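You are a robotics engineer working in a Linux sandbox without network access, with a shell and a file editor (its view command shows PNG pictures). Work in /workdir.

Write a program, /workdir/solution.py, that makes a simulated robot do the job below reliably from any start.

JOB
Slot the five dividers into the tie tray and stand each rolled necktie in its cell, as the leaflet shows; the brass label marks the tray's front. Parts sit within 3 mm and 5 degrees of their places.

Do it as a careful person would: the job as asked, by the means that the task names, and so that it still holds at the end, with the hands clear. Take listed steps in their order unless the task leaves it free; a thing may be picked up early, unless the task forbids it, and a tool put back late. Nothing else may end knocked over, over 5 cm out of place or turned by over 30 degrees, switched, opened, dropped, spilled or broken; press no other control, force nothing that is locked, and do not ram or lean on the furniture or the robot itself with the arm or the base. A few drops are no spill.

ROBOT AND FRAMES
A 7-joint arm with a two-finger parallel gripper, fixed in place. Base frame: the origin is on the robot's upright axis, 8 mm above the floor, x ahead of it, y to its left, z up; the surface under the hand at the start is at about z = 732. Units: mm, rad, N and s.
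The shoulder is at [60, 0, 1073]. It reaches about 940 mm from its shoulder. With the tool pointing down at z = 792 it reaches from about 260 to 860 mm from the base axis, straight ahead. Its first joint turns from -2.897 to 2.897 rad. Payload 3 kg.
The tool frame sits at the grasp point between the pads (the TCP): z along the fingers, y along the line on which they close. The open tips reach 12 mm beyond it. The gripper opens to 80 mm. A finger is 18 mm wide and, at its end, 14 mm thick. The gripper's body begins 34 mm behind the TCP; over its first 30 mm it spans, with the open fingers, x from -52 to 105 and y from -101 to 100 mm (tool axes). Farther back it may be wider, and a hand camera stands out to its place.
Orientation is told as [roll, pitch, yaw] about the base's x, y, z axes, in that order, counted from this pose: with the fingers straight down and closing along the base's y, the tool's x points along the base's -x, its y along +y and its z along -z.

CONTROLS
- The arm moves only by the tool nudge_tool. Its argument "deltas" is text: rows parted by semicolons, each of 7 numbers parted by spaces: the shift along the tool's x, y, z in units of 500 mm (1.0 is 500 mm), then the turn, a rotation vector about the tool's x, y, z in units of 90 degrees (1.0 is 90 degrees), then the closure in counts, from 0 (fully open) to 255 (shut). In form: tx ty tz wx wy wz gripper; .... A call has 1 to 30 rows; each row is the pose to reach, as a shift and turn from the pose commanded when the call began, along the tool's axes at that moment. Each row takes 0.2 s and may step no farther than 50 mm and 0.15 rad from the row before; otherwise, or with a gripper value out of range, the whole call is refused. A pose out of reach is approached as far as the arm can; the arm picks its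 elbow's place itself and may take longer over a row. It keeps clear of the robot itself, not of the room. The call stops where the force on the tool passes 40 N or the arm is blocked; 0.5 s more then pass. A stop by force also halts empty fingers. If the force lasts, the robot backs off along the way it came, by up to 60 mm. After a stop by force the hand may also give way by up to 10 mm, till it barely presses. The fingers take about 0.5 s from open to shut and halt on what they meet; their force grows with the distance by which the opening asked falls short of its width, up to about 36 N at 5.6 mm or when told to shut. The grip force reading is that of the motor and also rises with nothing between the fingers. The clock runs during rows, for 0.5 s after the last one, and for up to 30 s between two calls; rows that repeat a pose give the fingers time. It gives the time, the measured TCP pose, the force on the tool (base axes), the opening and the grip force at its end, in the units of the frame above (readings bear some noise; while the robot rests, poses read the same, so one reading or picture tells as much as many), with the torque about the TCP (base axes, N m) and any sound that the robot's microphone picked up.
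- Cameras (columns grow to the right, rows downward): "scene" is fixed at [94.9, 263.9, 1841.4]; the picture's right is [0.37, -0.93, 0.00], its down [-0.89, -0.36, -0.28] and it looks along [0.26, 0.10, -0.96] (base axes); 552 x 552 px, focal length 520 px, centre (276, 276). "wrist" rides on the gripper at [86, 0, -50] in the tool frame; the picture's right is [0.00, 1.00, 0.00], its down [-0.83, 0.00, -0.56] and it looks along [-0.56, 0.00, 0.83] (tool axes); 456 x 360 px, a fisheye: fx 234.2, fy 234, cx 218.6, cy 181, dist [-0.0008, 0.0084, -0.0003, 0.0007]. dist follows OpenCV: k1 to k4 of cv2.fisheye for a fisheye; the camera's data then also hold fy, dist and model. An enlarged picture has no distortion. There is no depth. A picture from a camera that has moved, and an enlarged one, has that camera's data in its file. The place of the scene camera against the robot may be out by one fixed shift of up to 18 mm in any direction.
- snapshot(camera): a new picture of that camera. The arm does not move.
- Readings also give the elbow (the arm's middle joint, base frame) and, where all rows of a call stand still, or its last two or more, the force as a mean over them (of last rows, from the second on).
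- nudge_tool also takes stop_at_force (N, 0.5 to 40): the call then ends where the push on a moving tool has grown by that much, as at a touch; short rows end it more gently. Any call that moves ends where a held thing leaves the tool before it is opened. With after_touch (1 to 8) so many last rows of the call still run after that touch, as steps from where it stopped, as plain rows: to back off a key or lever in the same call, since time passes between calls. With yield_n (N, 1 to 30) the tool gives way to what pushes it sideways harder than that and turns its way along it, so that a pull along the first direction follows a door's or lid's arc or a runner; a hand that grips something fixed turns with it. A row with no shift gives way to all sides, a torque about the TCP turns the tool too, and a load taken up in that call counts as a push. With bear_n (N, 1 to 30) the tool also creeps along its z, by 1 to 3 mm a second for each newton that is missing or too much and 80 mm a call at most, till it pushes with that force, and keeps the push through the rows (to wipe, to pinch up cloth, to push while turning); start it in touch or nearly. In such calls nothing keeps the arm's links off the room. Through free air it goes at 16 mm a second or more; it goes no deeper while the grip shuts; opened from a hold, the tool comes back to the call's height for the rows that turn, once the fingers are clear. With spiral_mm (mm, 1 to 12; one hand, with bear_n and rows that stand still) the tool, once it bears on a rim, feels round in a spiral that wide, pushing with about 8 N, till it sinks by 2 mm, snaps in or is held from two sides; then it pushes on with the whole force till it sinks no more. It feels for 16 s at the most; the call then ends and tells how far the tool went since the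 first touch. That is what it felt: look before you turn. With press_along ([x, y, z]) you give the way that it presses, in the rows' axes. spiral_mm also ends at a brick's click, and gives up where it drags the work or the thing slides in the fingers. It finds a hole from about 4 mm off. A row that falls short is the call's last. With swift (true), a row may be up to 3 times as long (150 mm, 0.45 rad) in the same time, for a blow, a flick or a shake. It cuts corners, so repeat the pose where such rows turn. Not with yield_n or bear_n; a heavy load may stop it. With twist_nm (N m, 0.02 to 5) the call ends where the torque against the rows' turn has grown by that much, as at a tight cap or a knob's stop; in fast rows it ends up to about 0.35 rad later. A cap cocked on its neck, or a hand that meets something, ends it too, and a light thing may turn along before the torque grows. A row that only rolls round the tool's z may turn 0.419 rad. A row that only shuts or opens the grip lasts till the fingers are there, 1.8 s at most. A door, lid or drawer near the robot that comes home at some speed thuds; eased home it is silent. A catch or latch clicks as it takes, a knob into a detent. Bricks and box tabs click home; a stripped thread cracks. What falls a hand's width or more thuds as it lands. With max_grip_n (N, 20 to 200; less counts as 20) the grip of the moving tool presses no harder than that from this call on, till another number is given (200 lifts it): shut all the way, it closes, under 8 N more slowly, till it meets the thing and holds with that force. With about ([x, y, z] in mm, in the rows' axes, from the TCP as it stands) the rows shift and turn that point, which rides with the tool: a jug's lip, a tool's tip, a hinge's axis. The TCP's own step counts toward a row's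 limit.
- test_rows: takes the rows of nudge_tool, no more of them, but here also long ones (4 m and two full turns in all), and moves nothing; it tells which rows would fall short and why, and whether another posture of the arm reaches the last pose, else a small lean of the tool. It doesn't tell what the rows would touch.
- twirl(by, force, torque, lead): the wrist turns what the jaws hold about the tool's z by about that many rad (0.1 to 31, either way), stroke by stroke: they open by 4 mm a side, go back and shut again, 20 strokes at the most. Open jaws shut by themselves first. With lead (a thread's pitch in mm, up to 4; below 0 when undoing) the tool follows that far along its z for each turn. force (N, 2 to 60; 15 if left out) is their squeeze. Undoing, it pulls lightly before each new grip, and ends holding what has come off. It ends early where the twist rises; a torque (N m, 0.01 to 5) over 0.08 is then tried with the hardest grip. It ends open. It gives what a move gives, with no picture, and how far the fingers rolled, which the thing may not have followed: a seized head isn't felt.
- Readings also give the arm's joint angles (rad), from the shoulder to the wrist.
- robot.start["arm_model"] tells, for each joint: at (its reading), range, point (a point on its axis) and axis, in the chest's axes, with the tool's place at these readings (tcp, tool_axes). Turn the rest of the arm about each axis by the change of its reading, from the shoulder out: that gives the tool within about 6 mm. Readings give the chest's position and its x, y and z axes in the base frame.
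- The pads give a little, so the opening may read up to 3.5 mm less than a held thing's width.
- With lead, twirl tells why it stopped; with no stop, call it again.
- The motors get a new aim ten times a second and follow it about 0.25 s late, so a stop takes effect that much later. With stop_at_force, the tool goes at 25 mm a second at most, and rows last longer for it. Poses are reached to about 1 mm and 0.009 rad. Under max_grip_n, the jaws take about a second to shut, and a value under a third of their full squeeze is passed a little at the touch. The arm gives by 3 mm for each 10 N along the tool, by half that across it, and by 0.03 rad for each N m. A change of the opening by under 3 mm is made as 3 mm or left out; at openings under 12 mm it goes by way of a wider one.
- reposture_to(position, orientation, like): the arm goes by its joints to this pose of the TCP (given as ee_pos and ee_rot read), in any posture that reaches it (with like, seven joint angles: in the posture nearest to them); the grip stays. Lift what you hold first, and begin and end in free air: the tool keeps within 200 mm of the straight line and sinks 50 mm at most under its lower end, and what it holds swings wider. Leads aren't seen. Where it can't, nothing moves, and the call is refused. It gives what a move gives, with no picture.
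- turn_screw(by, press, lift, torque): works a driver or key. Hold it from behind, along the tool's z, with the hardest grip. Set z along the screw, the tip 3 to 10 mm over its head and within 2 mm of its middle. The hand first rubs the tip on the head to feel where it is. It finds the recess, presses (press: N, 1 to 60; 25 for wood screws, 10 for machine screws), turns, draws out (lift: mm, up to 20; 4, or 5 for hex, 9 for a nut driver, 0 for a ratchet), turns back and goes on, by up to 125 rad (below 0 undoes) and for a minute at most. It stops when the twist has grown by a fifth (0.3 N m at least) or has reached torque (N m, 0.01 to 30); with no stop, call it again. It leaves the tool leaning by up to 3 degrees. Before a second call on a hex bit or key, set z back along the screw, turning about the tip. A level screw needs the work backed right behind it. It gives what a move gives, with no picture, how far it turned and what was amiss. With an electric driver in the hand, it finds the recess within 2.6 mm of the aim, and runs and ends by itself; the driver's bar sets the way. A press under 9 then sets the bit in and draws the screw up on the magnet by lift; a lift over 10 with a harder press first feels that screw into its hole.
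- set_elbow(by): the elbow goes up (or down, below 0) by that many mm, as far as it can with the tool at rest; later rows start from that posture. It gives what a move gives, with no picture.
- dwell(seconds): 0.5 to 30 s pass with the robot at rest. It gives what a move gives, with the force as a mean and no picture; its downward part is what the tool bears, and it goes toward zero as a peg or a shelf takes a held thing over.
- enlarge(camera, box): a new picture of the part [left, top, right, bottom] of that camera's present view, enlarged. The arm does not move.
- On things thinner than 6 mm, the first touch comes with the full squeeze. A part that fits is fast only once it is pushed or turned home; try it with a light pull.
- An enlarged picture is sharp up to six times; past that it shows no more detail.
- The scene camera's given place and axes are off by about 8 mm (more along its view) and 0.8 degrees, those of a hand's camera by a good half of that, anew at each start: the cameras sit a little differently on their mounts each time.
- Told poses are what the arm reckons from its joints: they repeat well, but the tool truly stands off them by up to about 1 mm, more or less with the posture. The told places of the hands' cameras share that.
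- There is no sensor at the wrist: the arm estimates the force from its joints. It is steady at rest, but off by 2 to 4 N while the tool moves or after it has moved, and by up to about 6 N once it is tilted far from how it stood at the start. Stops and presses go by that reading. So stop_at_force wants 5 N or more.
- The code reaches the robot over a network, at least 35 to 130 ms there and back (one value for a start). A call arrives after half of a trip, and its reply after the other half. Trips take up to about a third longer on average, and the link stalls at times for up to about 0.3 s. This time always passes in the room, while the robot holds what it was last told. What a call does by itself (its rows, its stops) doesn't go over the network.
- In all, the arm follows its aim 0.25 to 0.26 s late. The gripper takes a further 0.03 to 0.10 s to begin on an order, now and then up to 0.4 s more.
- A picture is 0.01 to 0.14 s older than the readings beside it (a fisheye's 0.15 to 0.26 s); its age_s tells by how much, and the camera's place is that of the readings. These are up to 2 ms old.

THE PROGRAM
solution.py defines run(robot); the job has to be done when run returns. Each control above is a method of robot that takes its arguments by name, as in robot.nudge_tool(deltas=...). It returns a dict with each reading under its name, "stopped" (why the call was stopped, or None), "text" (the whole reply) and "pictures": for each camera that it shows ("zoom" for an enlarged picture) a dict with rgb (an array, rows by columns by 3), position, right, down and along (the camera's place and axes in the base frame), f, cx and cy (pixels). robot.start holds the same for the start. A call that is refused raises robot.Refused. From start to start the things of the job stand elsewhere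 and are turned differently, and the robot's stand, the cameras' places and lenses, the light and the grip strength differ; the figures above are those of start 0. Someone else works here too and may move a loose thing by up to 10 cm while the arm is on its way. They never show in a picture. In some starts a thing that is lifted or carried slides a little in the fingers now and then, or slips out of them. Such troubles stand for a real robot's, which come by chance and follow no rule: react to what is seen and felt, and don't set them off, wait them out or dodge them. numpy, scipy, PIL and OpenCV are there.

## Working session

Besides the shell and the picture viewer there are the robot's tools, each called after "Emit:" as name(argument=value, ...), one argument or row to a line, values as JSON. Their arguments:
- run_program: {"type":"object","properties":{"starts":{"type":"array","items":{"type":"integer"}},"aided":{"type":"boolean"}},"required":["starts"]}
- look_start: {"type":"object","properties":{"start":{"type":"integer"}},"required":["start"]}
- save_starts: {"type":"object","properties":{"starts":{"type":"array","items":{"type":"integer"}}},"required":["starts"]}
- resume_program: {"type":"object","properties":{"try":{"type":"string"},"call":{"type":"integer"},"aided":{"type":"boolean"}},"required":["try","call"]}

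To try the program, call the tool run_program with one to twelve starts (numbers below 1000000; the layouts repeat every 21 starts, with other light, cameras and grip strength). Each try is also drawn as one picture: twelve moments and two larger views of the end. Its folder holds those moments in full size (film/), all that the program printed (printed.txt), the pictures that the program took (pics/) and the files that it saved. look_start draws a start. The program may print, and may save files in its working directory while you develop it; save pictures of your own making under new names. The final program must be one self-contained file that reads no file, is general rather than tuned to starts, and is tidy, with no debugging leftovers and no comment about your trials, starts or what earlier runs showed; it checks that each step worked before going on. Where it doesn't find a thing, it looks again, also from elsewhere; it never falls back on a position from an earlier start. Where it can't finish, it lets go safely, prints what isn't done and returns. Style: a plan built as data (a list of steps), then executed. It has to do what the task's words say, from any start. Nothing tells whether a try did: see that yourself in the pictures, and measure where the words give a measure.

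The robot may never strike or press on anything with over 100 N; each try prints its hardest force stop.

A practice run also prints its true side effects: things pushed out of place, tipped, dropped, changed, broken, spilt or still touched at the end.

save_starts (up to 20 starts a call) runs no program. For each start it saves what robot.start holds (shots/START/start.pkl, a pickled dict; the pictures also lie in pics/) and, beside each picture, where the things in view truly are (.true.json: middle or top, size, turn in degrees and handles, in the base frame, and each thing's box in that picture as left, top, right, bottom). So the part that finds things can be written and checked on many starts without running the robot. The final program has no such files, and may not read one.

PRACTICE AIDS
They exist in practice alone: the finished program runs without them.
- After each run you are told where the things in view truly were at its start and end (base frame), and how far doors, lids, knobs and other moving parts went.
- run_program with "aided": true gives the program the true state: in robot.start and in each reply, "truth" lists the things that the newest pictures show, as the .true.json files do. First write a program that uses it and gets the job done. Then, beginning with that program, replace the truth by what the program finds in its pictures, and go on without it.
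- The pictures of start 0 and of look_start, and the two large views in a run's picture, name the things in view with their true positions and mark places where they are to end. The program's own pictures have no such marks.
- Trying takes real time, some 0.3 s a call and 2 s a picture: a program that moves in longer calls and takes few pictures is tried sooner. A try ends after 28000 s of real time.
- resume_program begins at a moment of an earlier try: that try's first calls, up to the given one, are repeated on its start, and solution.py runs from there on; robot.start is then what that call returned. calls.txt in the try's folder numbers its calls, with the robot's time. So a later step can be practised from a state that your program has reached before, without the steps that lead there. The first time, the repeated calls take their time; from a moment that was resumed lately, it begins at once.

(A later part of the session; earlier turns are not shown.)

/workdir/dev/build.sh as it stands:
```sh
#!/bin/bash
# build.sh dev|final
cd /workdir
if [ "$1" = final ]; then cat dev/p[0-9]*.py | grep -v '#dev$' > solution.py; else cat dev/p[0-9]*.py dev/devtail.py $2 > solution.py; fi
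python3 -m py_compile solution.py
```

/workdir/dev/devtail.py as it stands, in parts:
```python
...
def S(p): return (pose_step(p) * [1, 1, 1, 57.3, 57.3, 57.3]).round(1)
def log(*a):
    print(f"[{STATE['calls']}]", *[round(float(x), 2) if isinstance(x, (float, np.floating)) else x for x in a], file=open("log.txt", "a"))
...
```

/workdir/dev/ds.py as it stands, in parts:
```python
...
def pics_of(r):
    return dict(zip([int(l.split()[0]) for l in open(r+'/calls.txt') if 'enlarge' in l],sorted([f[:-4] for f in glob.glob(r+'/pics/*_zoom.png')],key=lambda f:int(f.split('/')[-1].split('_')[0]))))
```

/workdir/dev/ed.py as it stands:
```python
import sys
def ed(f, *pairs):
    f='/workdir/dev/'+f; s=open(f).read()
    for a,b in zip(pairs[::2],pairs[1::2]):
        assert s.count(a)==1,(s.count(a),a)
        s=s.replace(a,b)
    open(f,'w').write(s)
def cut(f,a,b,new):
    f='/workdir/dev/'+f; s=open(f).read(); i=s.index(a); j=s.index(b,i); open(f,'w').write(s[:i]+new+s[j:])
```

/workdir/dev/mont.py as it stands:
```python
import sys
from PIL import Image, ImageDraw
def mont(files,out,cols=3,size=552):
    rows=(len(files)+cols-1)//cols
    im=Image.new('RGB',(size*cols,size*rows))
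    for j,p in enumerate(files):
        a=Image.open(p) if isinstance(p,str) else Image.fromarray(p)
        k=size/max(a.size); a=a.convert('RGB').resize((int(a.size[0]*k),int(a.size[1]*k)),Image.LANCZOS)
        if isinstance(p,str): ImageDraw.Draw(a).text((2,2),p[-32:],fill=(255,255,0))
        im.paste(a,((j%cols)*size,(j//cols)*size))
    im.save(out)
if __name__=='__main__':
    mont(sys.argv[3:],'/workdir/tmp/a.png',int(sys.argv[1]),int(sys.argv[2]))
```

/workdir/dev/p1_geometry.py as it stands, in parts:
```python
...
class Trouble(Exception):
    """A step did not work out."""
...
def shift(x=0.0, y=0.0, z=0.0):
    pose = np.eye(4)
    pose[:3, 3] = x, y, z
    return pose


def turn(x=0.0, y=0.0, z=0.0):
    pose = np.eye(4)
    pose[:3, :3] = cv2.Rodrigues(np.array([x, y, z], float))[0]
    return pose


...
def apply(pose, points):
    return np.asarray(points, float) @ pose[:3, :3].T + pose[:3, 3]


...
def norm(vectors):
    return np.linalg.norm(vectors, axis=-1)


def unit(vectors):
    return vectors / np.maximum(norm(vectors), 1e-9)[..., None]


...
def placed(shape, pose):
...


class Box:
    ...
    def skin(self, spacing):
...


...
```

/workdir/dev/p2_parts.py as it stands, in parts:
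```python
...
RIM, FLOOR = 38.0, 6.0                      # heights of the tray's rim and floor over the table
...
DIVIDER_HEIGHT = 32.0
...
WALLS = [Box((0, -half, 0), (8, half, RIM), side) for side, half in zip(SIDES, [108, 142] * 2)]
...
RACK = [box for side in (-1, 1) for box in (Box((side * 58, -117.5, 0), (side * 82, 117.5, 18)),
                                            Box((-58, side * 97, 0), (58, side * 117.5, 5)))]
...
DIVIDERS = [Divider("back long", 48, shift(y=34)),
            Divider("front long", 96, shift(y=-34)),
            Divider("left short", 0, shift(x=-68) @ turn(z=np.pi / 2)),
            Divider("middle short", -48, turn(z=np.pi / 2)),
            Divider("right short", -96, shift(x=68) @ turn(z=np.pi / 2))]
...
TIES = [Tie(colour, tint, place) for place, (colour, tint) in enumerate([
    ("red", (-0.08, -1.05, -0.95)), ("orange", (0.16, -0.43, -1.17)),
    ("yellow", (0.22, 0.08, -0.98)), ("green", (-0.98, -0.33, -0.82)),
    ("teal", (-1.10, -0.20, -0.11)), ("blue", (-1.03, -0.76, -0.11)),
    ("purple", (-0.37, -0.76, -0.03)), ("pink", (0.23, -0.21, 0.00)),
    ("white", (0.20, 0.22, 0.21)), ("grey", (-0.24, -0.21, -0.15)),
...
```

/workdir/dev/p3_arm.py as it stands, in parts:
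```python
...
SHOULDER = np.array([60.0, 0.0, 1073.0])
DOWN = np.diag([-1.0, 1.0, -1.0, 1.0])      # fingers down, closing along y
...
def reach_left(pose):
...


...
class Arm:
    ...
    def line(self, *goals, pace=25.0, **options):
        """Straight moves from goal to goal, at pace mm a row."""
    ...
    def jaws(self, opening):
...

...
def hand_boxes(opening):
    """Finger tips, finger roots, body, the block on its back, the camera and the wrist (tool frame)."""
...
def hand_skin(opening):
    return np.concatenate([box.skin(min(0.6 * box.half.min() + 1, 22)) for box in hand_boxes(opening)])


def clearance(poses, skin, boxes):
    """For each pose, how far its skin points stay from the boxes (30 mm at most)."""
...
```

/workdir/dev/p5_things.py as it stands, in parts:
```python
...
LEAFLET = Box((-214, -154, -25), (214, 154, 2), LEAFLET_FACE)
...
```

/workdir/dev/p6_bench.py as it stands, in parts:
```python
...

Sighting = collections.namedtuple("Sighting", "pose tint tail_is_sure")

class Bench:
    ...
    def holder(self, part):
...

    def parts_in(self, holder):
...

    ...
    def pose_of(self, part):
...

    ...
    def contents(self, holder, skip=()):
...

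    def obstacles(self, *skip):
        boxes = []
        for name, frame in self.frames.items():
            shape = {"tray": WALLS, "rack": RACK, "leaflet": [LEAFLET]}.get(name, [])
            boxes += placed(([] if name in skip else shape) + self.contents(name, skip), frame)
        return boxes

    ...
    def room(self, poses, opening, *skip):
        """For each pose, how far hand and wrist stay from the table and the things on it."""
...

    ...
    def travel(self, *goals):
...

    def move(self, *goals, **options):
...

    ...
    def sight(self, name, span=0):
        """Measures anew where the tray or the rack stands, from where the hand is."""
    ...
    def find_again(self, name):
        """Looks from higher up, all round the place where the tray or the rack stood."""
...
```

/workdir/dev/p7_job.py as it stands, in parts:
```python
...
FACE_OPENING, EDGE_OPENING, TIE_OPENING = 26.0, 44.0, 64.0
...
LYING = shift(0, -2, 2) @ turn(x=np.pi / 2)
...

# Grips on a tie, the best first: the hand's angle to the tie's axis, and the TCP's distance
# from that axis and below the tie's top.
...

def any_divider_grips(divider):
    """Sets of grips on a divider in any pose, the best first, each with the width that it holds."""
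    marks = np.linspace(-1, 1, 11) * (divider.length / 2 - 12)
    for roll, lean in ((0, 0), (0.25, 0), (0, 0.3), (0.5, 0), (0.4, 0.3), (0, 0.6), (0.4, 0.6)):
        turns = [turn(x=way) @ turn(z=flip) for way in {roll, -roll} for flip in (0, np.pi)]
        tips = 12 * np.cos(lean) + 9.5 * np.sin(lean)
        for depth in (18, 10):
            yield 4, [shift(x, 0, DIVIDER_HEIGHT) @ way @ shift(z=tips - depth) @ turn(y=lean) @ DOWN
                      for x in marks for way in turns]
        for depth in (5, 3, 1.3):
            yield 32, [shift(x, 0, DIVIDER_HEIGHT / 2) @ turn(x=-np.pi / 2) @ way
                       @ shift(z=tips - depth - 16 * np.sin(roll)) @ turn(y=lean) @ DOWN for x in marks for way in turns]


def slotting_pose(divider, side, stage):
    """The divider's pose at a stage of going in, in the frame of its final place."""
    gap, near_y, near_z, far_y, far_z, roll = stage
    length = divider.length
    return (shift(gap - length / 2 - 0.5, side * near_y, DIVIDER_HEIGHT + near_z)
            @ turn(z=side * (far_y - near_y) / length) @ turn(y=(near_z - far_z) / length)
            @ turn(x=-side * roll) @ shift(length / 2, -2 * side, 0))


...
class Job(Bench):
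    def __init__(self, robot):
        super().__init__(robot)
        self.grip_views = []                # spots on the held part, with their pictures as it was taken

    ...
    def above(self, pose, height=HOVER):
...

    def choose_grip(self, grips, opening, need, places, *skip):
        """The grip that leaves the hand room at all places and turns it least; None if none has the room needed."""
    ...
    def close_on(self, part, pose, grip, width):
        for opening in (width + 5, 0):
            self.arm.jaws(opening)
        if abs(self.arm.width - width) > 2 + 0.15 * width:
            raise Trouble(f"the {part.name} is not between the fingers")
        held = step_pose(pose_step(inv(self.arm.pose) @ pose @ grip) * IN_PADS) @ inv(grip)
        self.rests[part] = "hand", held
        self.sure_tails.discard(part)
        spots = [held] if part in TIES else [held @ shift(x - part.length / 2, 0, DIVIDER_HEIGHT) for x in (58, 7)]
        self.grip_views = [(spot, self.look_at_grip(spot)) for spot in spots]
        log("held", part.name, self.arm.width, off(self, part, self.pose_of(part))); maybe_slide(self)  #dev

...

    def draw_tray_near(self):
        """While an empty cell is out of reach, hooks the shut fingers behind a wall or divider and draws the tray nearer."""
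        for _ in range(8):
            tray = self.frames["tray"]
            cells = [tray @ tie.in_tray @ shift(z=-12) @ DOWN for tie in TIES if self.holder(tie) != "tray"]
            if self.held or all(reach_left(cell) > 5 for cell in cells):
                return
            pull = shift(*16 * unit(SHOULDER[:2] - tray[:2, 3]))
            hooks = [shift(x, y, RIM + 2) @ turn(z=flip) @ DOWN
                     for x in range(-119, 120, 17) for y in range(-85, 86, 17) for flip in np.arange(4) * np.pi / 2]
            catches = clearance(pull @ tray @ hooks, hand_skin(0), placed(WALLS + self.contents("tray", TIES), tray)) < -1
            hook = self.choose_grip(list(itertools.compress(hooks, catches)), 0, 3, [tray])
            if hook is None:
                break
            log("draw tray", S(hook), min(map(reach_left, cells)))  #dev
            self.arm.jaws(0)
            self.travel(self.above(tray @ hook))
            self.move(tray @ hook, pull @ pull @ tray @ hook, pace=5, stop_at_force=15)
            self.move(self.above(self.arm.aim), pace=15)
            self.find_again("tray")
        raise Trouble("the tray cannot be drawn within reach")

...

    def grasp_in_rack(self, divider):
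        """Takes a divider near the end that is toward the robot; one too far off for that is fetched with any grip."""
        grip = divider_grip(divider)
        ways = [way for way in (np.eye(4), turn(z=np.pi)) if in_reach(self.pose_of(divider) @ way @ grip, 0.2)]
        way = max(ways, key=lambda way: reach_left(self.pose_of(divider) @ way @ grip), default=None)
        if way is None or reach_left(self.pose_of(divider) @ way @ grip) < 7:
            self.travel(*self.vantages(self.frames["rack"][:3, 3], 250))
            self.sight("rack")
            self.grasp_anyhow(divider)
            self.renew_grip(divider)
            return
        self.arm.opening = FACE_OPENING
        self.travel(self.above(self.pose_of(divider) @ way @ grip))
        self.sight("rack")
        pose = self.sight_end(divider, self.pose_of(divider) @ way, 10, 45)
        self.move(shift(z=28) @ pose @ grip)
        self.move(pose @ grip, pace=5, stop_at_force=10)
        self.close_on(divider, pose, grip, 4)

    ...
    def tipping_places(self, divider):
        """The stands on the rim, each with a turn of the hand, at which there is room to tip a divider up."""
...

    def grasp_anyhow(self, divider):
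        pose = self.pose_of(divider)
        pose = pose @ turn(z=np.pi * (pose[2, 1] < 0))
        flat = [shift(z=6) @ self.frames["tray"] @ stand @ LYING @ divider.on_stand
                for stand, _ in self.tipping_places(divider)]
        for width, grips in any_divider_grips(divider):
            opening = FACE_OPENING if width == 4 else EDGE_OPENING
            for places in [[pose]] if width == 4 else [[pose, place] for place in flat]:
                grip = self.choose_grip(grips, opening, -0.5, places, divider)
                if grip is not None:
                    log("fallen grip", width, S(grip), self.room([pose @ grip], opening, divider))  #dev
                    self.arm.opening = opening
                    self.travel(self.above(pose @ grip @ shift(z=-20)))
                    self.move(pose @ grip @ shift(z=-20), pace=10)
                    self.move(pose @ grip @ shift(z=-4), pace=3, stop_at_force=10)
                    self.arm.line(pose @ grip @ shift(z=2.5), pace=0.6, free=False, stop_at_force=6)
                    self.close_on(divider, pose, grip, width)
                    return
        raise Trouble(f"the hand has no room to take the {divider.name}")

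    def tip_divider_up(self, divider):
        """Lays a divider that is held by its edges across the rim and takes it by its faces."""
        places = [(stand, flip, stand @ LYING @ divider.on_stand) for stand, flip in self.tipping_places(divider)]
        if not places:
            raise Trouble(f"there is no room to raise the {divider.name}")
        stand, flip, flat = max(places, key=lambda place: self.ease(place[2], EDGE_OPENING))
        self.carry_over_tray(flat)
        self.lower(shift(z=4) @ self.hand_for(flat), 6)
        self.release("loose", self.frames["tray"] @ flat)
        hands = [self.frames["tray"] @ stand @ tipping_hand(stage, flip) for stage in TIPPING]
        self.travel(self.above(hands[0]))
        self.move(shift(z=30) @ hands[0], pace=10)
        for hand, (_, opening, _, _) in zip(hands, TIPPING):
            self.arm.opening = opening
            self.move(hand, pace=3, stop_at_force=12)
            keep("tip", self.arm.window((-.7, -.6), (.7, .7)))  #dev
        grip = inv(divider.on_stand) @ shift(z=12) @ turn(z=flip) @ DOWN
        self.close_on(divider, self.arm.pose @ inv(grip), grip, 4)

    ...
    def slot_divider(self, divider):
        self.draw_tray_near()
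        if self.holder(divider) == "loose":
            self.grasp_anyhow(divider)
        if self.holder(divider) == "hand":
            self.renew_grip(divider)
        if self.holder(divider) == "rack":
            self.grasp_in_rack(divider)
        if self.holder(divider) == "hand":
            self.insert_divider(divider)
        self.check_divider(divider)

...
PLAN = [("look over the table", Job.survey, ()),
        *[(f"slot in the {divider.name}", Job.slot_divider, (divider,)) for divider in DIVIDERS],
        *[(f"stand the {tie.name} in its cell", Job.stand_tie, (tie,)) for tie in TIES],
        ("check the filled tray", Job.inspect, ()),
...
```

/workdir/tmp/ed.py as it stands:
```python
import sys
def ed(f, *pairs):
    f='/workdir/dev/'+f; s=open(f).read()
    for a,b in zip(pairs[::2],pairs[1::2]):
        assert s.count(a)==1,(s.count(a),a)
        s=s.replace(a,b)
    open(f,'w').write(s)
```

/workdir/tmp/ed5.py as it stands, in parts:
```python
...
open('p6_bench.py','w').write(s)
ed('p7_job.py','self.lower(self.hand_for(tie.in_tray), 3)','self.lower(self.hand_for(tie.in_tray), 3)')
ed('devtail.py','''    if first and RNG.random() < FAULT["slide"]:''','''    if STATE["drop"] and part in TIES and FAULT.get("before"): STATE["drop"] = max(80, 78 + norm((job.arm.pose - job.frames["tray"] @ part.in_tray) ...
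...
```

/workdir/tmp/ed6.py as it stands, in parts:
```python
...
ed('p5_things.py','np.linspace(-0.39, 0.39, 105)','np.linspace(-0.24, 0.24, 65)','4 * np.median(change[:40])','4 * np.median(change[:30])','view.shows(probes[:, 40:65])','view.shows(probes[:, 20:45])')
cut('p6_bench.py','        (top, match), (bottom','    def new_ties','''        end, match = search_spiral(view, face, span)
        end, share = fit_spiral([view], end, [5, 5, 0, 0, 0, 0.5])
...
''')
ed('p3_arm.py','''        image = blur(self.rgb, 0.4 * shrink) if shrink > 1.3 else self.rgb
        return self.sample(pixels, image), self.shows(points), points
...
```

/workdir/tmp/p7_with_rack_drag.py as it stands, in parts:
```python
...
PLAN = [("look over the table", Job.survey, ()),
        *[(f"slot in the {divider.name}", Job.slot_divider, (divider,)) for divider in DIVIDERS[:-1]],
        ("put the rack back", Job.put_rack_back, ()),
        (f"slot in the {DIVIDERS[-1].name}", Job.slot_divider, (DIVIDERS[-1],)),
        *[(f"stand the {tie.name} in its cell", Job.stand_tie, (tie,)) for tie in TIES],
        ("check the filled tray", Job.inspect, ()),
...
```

```bash
cd /workdir && cat > tmp/t40.py <<'E'
exec(open('/workdir/dev/ds.py').read())
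import json,os
ims=[]
for r,calls in (('030_start11',(230,231,236,237)),('030_start315',(126,127,133,134))):
    p=pics_of('runs/'+r)
    for c in calls:
        f=p.get(c); print(c,f,os.path.exists(f+'.true.json') if f else None)
        if f: ims.append(cv2.resize(cv2.imread(f+'.png'),(300,300)))
cv2.imwrite('tmp/a.png',np.vstack([np.hstack(ims[:4]),np.hstack(ims[4:8])]))
E
python3 tmp/t40.py; grep -h "slid?" runs/029*/log.txt runs/030*/log.txt | awk '{print $3}' | sort -n | uniq -c | tr '\n' ' '
```

```text
230 runs/030_start11/pics/263_zoom False
231 runs/030_start11/pics/264_zoom False
236 runs/030_start11/pics/269_zoom False
237 runs/030_start11/pics/270_zoom False
126 runs/030_start315/pics/149_zoom False
127 runs/030_start315/pics/150_zoom False
133 runs/030_start315/pics/156_zoom False
134 runs/030_start315/pics/158_zoom False
      1 -1.5       2 -1.0      12 -0.5     169 0.0       1 0.45       1 0.47      60 0.5       1 0.51       2 0.52       2 0.54       1 0.55       2 0.58       2 0.59       1 0.61       2 0.62       1 0.64       1 0.65       2 0.66       3 0.67       1 0.68       4 0.69       3 0.7       2 0.71       6 0.72       2 0.73       1 0.75       3 0.76       2 0.77       1 0.78       5 0.79       4 0.8       6 0.81       2 0.82       4 0.83       1 0.84       2 0.85       9 0.86       3 0.87       5 0.88       6 0.89       3 0.9       4 0.91       4 0.92       2 0.93       4 0.94       7 0.96       6 0.97      14 0.98      21 0.99      43 1.0       5 1.5       2 2.0       1 3.0       2 3.5       1 4.5       1 5.5       1 6.0 
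```

View /workdir/tmp/a.png

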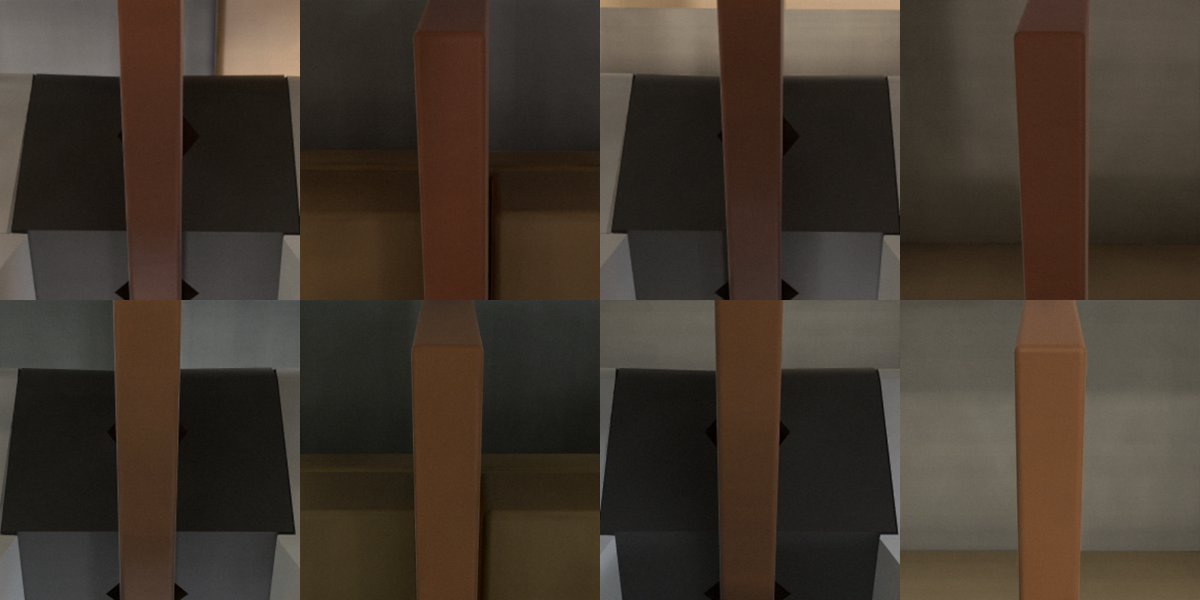

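```bash
cd /workdir
python3 - <<'E'
import sys; sys.path.insert(0,'dev')
from ed import *
ed('p7_job.py','for x in (58, 7)]','for x in (58, 4)]')
cut('p7_job.py','def any_divider_grips(divider):','def slotting_pose','''def divider_grips(divider, roll, lean):
    """Sets of grips all along a divider, the deepest first, each with the width that it holds."""
    marks = np.linspace(-1, 1, 11) * (divider.length / 2 - 12)
    turns = [turn(x=way) @ turn(z=flip) for way in {roll, -roll} for flip in (0, np.pi)]
    tips = 12 * np.cos(lean) + 9.5 * abs(np.sin(lean))
    for depth in (18, 10):
        yield 4, [shift(x, 0, DIVIDER_HEIGHT) @ way @ shift(z=tips - depth) @ turn(y=lean) @ DOWN
                  for x in marks for way in turns]
    for depth in (5, 3, 1.3):
        yield 32, [shift(x, 0, DIVIDER_HEIGHT / 2) @ turn(x=-np.pi / 2) @ way
                   @ shift(z=tips - depth - 16 * np.sin(roll)) @ turn(y=lean) @ DOWN for x in marks for way in turns]


''')
ed('p7_job.py','''# Grips on a tie, the best first''','''# Grips on a divider that cannot be taken as usual, the best first: the hand's roll across it and its lean along it.
SQUARE_STYLES = [(0, 0), (0, 0.3), (0, -0.3)]
DIVIDER_STYLES = SQUARE_STYLES + [(0.25, 0), (0.5, 0), (0.4, 0.3), (0, 0.6), (0.4, 0.6)]

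# Grips on a tie, the best first''')
cut('p7_job.py','    def draw_tray_near(self):','    def grasp_in_rack','''    def shove(self, name, way):
        """Hooks the shut fingers behind an edge of the tray or the rack, and slides it some 25 mm that way."""
        frame, pull = self.frames[name], shift(*16 * unit(way))
        hooks = [shift(x, y, RIM) @ turn(z=flip) @ DOWN
                 for x, y in itertools.product(range(-119, 120, 17), repeat=2) for flip in np.arange(4) * np.pi / 2]
        edges = placed(SHAPES[name] + self.contents(name, TIES), frame)
        catches = clearance(pull @ frame @ hooks, hand_skin(0), edges) < -1
        hook = self.choose_grip(list(itertools.compress(hooks, catches)), 0, 3, [frame])
        if hook is None:
            raise Trouble(f"the fingers find no hold to slide the {name}")
        log("shove", name, S(hook))  #dev
        self.arm.jaws(0)
        self.travel(self.above(frame @ hook))
        self.move(frame @ hook, pull @ pull @ frame @ hook, pace=5, stop_at_force=15)
        free = shift(*-5 * unit(way)) @ self.arm.aim
        self.move(free, self.above(free), pace=15)
        self.find_again(name)

    def draw_near(self, name, is_near):
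        """Slides the tray or the rack toward the robot for as long as it is too far off."""
        for _ in range(8):
            if self.held or is_near():
                return
            self.homes.setdefault(name, self.frames[name])
            self.shove(name, SHOULDER[:2] - self.frames[name][:2, 3])
        raise Trouble(f"the {name} cannot be drawn within reach")

    def cells_are_near(self):
        return all(reach_left(self.frames["tray"] @ tie.in_tray @ shift(z=-12) @ DOWN) > 5
                   for tie in TIES if self.holder(tie) != "tray")

    def put_rack_back(self):
        for _ in range(8):
            way = (self.homes.get("rack", self.frames["rack"]) - self.frames["rack"])[:2, 3]
            if norm(way) < 18:
                return
            self.shove("rack", way)
        raise Trouble("the rack is not back in its place")

    # ------------------------------------------------------------ dividers

''')
ed('p7_job.py','''            self.sight("rack")
            self.grasp_anyhow(divider)
''','''            self.sight("rack")
            self.draw_near("rack", lambda: self.any_grip(divider, SQUARE_STYLES))
            self.grasp_anyhow(divider)
''','''        self.grip_views = []  ''','''        self.homes = {}                     # where the tray or the rack stood before it was drawn near
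        self.grip_views = []  ''',
'''        self.draw_tray_near()
        if self.holder(divider) == "loose"''','''        self.draw_near("tray", self.cells_are_near)
        if self.holder(divider) == "loose"''','self.draw_tray_near()','self.draw_near("tray", self.cells_are_near)')
cut('p7_job.py','    def grasp_anyhow(self, divider):','    def tip_divider_up','''    def any_grip(self, divider, styles):
        """A divider's pose, the best grip that the hand has room for, its opening and its width; or None."""
        pose = self.pose_of(divider)
        pose = pose @ turn(z=np.pi * (pose[2, 1] < 0))
        flat = [shift(z=6) @ self.frames["tray"] @ stand @ LYING @ divider.on_stand
                for stand, _ in self.tipping_places(divider)]
        for width, grips in (grips for style in styles for grips in divider_grips(divider, *style)):
            opening = FACE_OPENING if width == 4 else EDGE_OPENING
            for places in [[pose]] if width == 4 else [[pose, place] for place in flat]:
                grip = self.choose_grip(grips, opening, -0.5, places, divider)
                if grip is not None:
                    log("any grip", width, S(grip), self.room([pose @ grip], opening, divider))  #dev
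                    return pose, grip, opening, width
        return None

    def grasp_anyhow(self, divider):
        choice = self.any_grip(divider, DIVIDER_STYLES)
        if choice is None:
            raise Trouble(f"the hand has no room to take the {divider.name}")
        pose, grip, self.arm.opening, width = choice
        self.travel(self.above(pose @ grip @ shift(z=-20)))
        self.move(pose @ grip @ shift(z=-20), pace=10)
        self.move(pose @ grip @ shift(z=-4), pace=3, stop_at_force=10)
        self.arm.line(pose @ grip @ shift(z=2.5), pace=0.6, free=False, stop_at_force=6)
        self.close_on(divider, pose, grip, width)

''')
ed('p6_bench.py','''            shape = {"tray": WALLS, "rack": RACK, "leaflet": [LEAFLET]}.get(name, [])
            boxes += placed(([] if name in skip else shape) + self.contents(name, skip), frame)''','''            boxes += placed(([] if name in skip else SHAPES.get(name, [])) + self.contents(name, skip), frame)''',
'''Sighting = collections''','''SHAPES = {"tray": WALLS, "rack": RACK, "leaflet": [LEAFLET]}

Sighting = collections''')
ed('p3_arm.py','''    return np.concatenate([box.skin(min(0.6 * box.half.min() + 1, 22)) for box in hand_boxes(opening)])''',
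'''    """Points all over the hand; along the body's lower edges they lie too close for a divider to pass between."""
    edges = [np.linspace((x, -102, -34), (x, 102, -34), 90) for x in (-26, 26)]
    return np.concatenate([box.skin(min(0.6 * box.half.min() + 1, 22)) for box in hand_boxes(opening)] + edges)''')
E
grep -n "def grasp_in_rack" -A22 dev/p7_job.py
```

```text
209:    def grasp_in_rack(self, divider):
210-        """Takes a divider near the end that is toward the robot; one too far off for that is fetched with any grip."""
211-        grip = divider_grip(divider)
212-        ways = [way for way in (np.eye(4), turn(z=np.pi)) if in_reach(self.pose_of(divider) @ way @ grip, 0.2)]
213-        way = max(ways, key=lambda way: reach_left(self.pose_of(divider) @ way @ grip), default=None)
214-        if way is None or reach_left(self.pose_of(divider) @ way @ grip) < 7:
215-            self.travel(*self.vantages(self.frames["rack"][:3, 3], 250))
216-            self.sight("rack")
217-            self.draw_near("rack", lambda: self.any_grip(divider, SQUARE_STYLES))
218-            self.grasp_anyhow(divider)
219-            self.renew_grip(divider)
220-            return
221-        self.arm.opening = FACE_OPENING
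222-        self.travel(self.above(self.pose_of(divider) @ way @ grip))
223-        self.sight("rack")
224-        pose = self.sight_end(divider, self.pose_of(divider) @ way, 10, 45)
225-        self.move(shift(z=28) @ pose @ grip)
226-        self.move(pose @ grip, pace=5, stop_at_force=10)
227-        self.close_on(divider, pose, grip, 4)
228-
229-    def free_stands(self, divider):
230-        """The stands on the rim at which a divider's ends touch nothing."""
231-        skin = np.concatenate([divider.box.at(way @ divider.on_stand).skin(10) for way in (LYING, np.eye(4))])
```

```bash
cd /workdir && python3 - <<'E'
import sys; sys.path.insert(0,'dev')
from ed import *
cut('p7_job.py','    def shove(self, name, way):','        hook = self.choose_grip(list','''    def shove(self, name, way):
        """Hooks the shut fingers behind an edge of the tray or the rack, and slides it some 25 mm about that way."""
        frame, shape = self.frames[name], SHAPES[name] + self.contents(name, TIES)
        pulls = [shift(*apply(turn(z=swerve), [*16 * unit(way), 0])) for swerve in (0, -0.35, 0.35, -0.7, 0.7)]
        rooms = clearance([pull @ pull @ frame for pull in pulls], np.concatenate([box.skin(10) for box in shape]),
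                          self.obstacles(name, *self.parts_in(name)))
        pull = pulls[np.minimum(rooms, 12).argmax()]
        hooks = [shift(x, y, RIM) @ turn(z=flip) @ DOWN
                 for x, y in itertools.product(range(-119, 120, 17), repeat=2) for flip in np.arange(4) * np.pi / 2]
        catches = clearance(pull @ frame @ hooks, hand_skin(0), placed(shape, frame)) < -1
''')
ed('p7_job.py','free = shift(*-5 * unit(way)) @ self.arm.aim','free = shift(*-0.3 * pull[:3, 3]) @ self.arm.aim','log("shove", name, S(hook))','log("shove", name, S(hook), rooms)',
'''for divider in DIVIDERS],
''','''for divider in DIVIDERS[:-1]],
        ("put the rack back if it was drawn near", Job.put_rack_back, ()),
        (f"slot in the {DIVIDERS[-1].name}", Job.slot_divider, (DIVIDERS[-1],)),
''')
E
dev/build.sh dev; sed -n '/^def calibrate/,/^$/p' dev/p4_vision.py; sed -n '/^def fit_outline/,/^$/p;/^def measure_outline/,/^$/p' dev/p4_vision.py
```

```text
def calibrate(views, tray):
    """Solves for the tray's pose and the wrist camera's seat from views with different hand poses."""
    correction = np.eye(4)
    arm_error = np.diag(1 / np.repeat([0.3, 0.0007], 3) ** 2)
    prior = np.diag(1 / np.array([50, 50, 50, 1e-6, 1e-6, 1, 4, 4, 4, 0.01, 0.01, 0.01]) ** 2)
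    seen, rim = [], [box.top() for box in WALLS + RIBS]
    for view in views:
        pose, _ = search_outline(view, rim, tray, (18, 18, 21, 0.03), (2, 2, 3, 0.015), None)
        pose, share = fit_outline([view], rim, pose, [10, 10, 10, 0.02, 0.02, 0.05], None)
        if share > 0.75:
            points, out, offset, noise = measure_outline(view, placed(rim, pose), (), 1.2, None, 4.0)
            slope = (leverage(view.pose, points, out) / noise[:, None])[np.abs(offset) < 1]
            seen.append((view.told, inv(pose) @ view.pose, inv(inv(slope.T @ slope / 9) + inv(arm_error))))
    if len(seen) < 4:
        raise Trouble("the tray was not seen well enough to calibrate the wrist camera")
    for _ in range(8):
        normal, pull = prior.copy(), -prior @ np.r_[np.zeros(6), pose_step(correction)]
        misfits = []
        for told, camera, weight in seen:
            def miss(step):
                return pose_step(inv(told @ correction @ step_pose(step[6:])) @ tray @ step_pose(step[:6]) @ camera)
            error = miss(np.zeros(12))
            slope = np.column_stack([(miss(1e-5 * axis) - error) / 1e-5 for axis in np.eye(12)])
            normal += slope.T @ weight @ slope
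            pull -= slope.T @ weight @ error
            misfits.append(np.sqrt(error @ weight @ error / 6))
        step = np.linalg.solve(normal, pull)
        tray, correction = tray @ step_pose(step[:6]), correction @ step_pose(step[6:])
    return tray, correction, max(misfits)

def measure_outline(view, boxes, others, reach, tone, spacing):
    """How far outward each clearly visible outline point is seen, and how sure that is."""
    points, along, out = visible_outline(view, boxes, others, reach, spacing)
    if not len(points):
        return points, out, np.zeros(0), np.zeros(0)
    pixel = 1 / norm(view.project(points + out) - view.project(points))
    stride = np.maximum(reach, 3 * pixel) / 16
    probes = points[:, None] + (np.arange(-20, 21) * stride[:, None])[..., None] * out[:, None]
    colours = np.mean([view.sample(view.project(probes + side * along[:, None]))
                       for side in (-0.6, -0.3, 0, 0.3, 0.6)], axis=0)
    slope = ndimage.gaussian_filter1d(colours, 1.3, axis=1, order=1) / (colours.mean(1, keepdims=True) + 8)
    strength = (norm(slope) + np.abs(slope @ WARM) if tone is None else -slope @ tone)
    strength *= np.maximum(1, 0.7 * pixel / stride)[:, None]
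    rows = np.arange(len(points))
    best = 4 + np.argmax(strength[:, 4:-4] * np.exp(-0.5 * np.linspace(-1, 1, 33) ** 2), axis=1)
    best += np.argmax([strength[rows, best + k] for k in range(-2, 3)], axis=0) - 2
    before, peak, after = (strength[rows, best + k] for k in (-1, 0, 1))
    fine = np.clip(0.5 * (after - before) / np.maximum(2 * peak - before - after, 1e-6), -1, 1)
    return points, out, np.where(peak > 0.04, (best - 20 + fine) * stride, 99.0), np.hypot(0.4 * pixel, 0.04)

def fit_outline(views, shape, pose, freedom, tone, others=(), reaches=(3, 2, 1.2, 1.2), spacing=4.0):
    def measure(guess, reach):
        return [measure_outline(view, placed(shape, guess), others, reach, tone, spacing) for view in views]
    return fit_pose(measure, pose, freedom, reaches)
```

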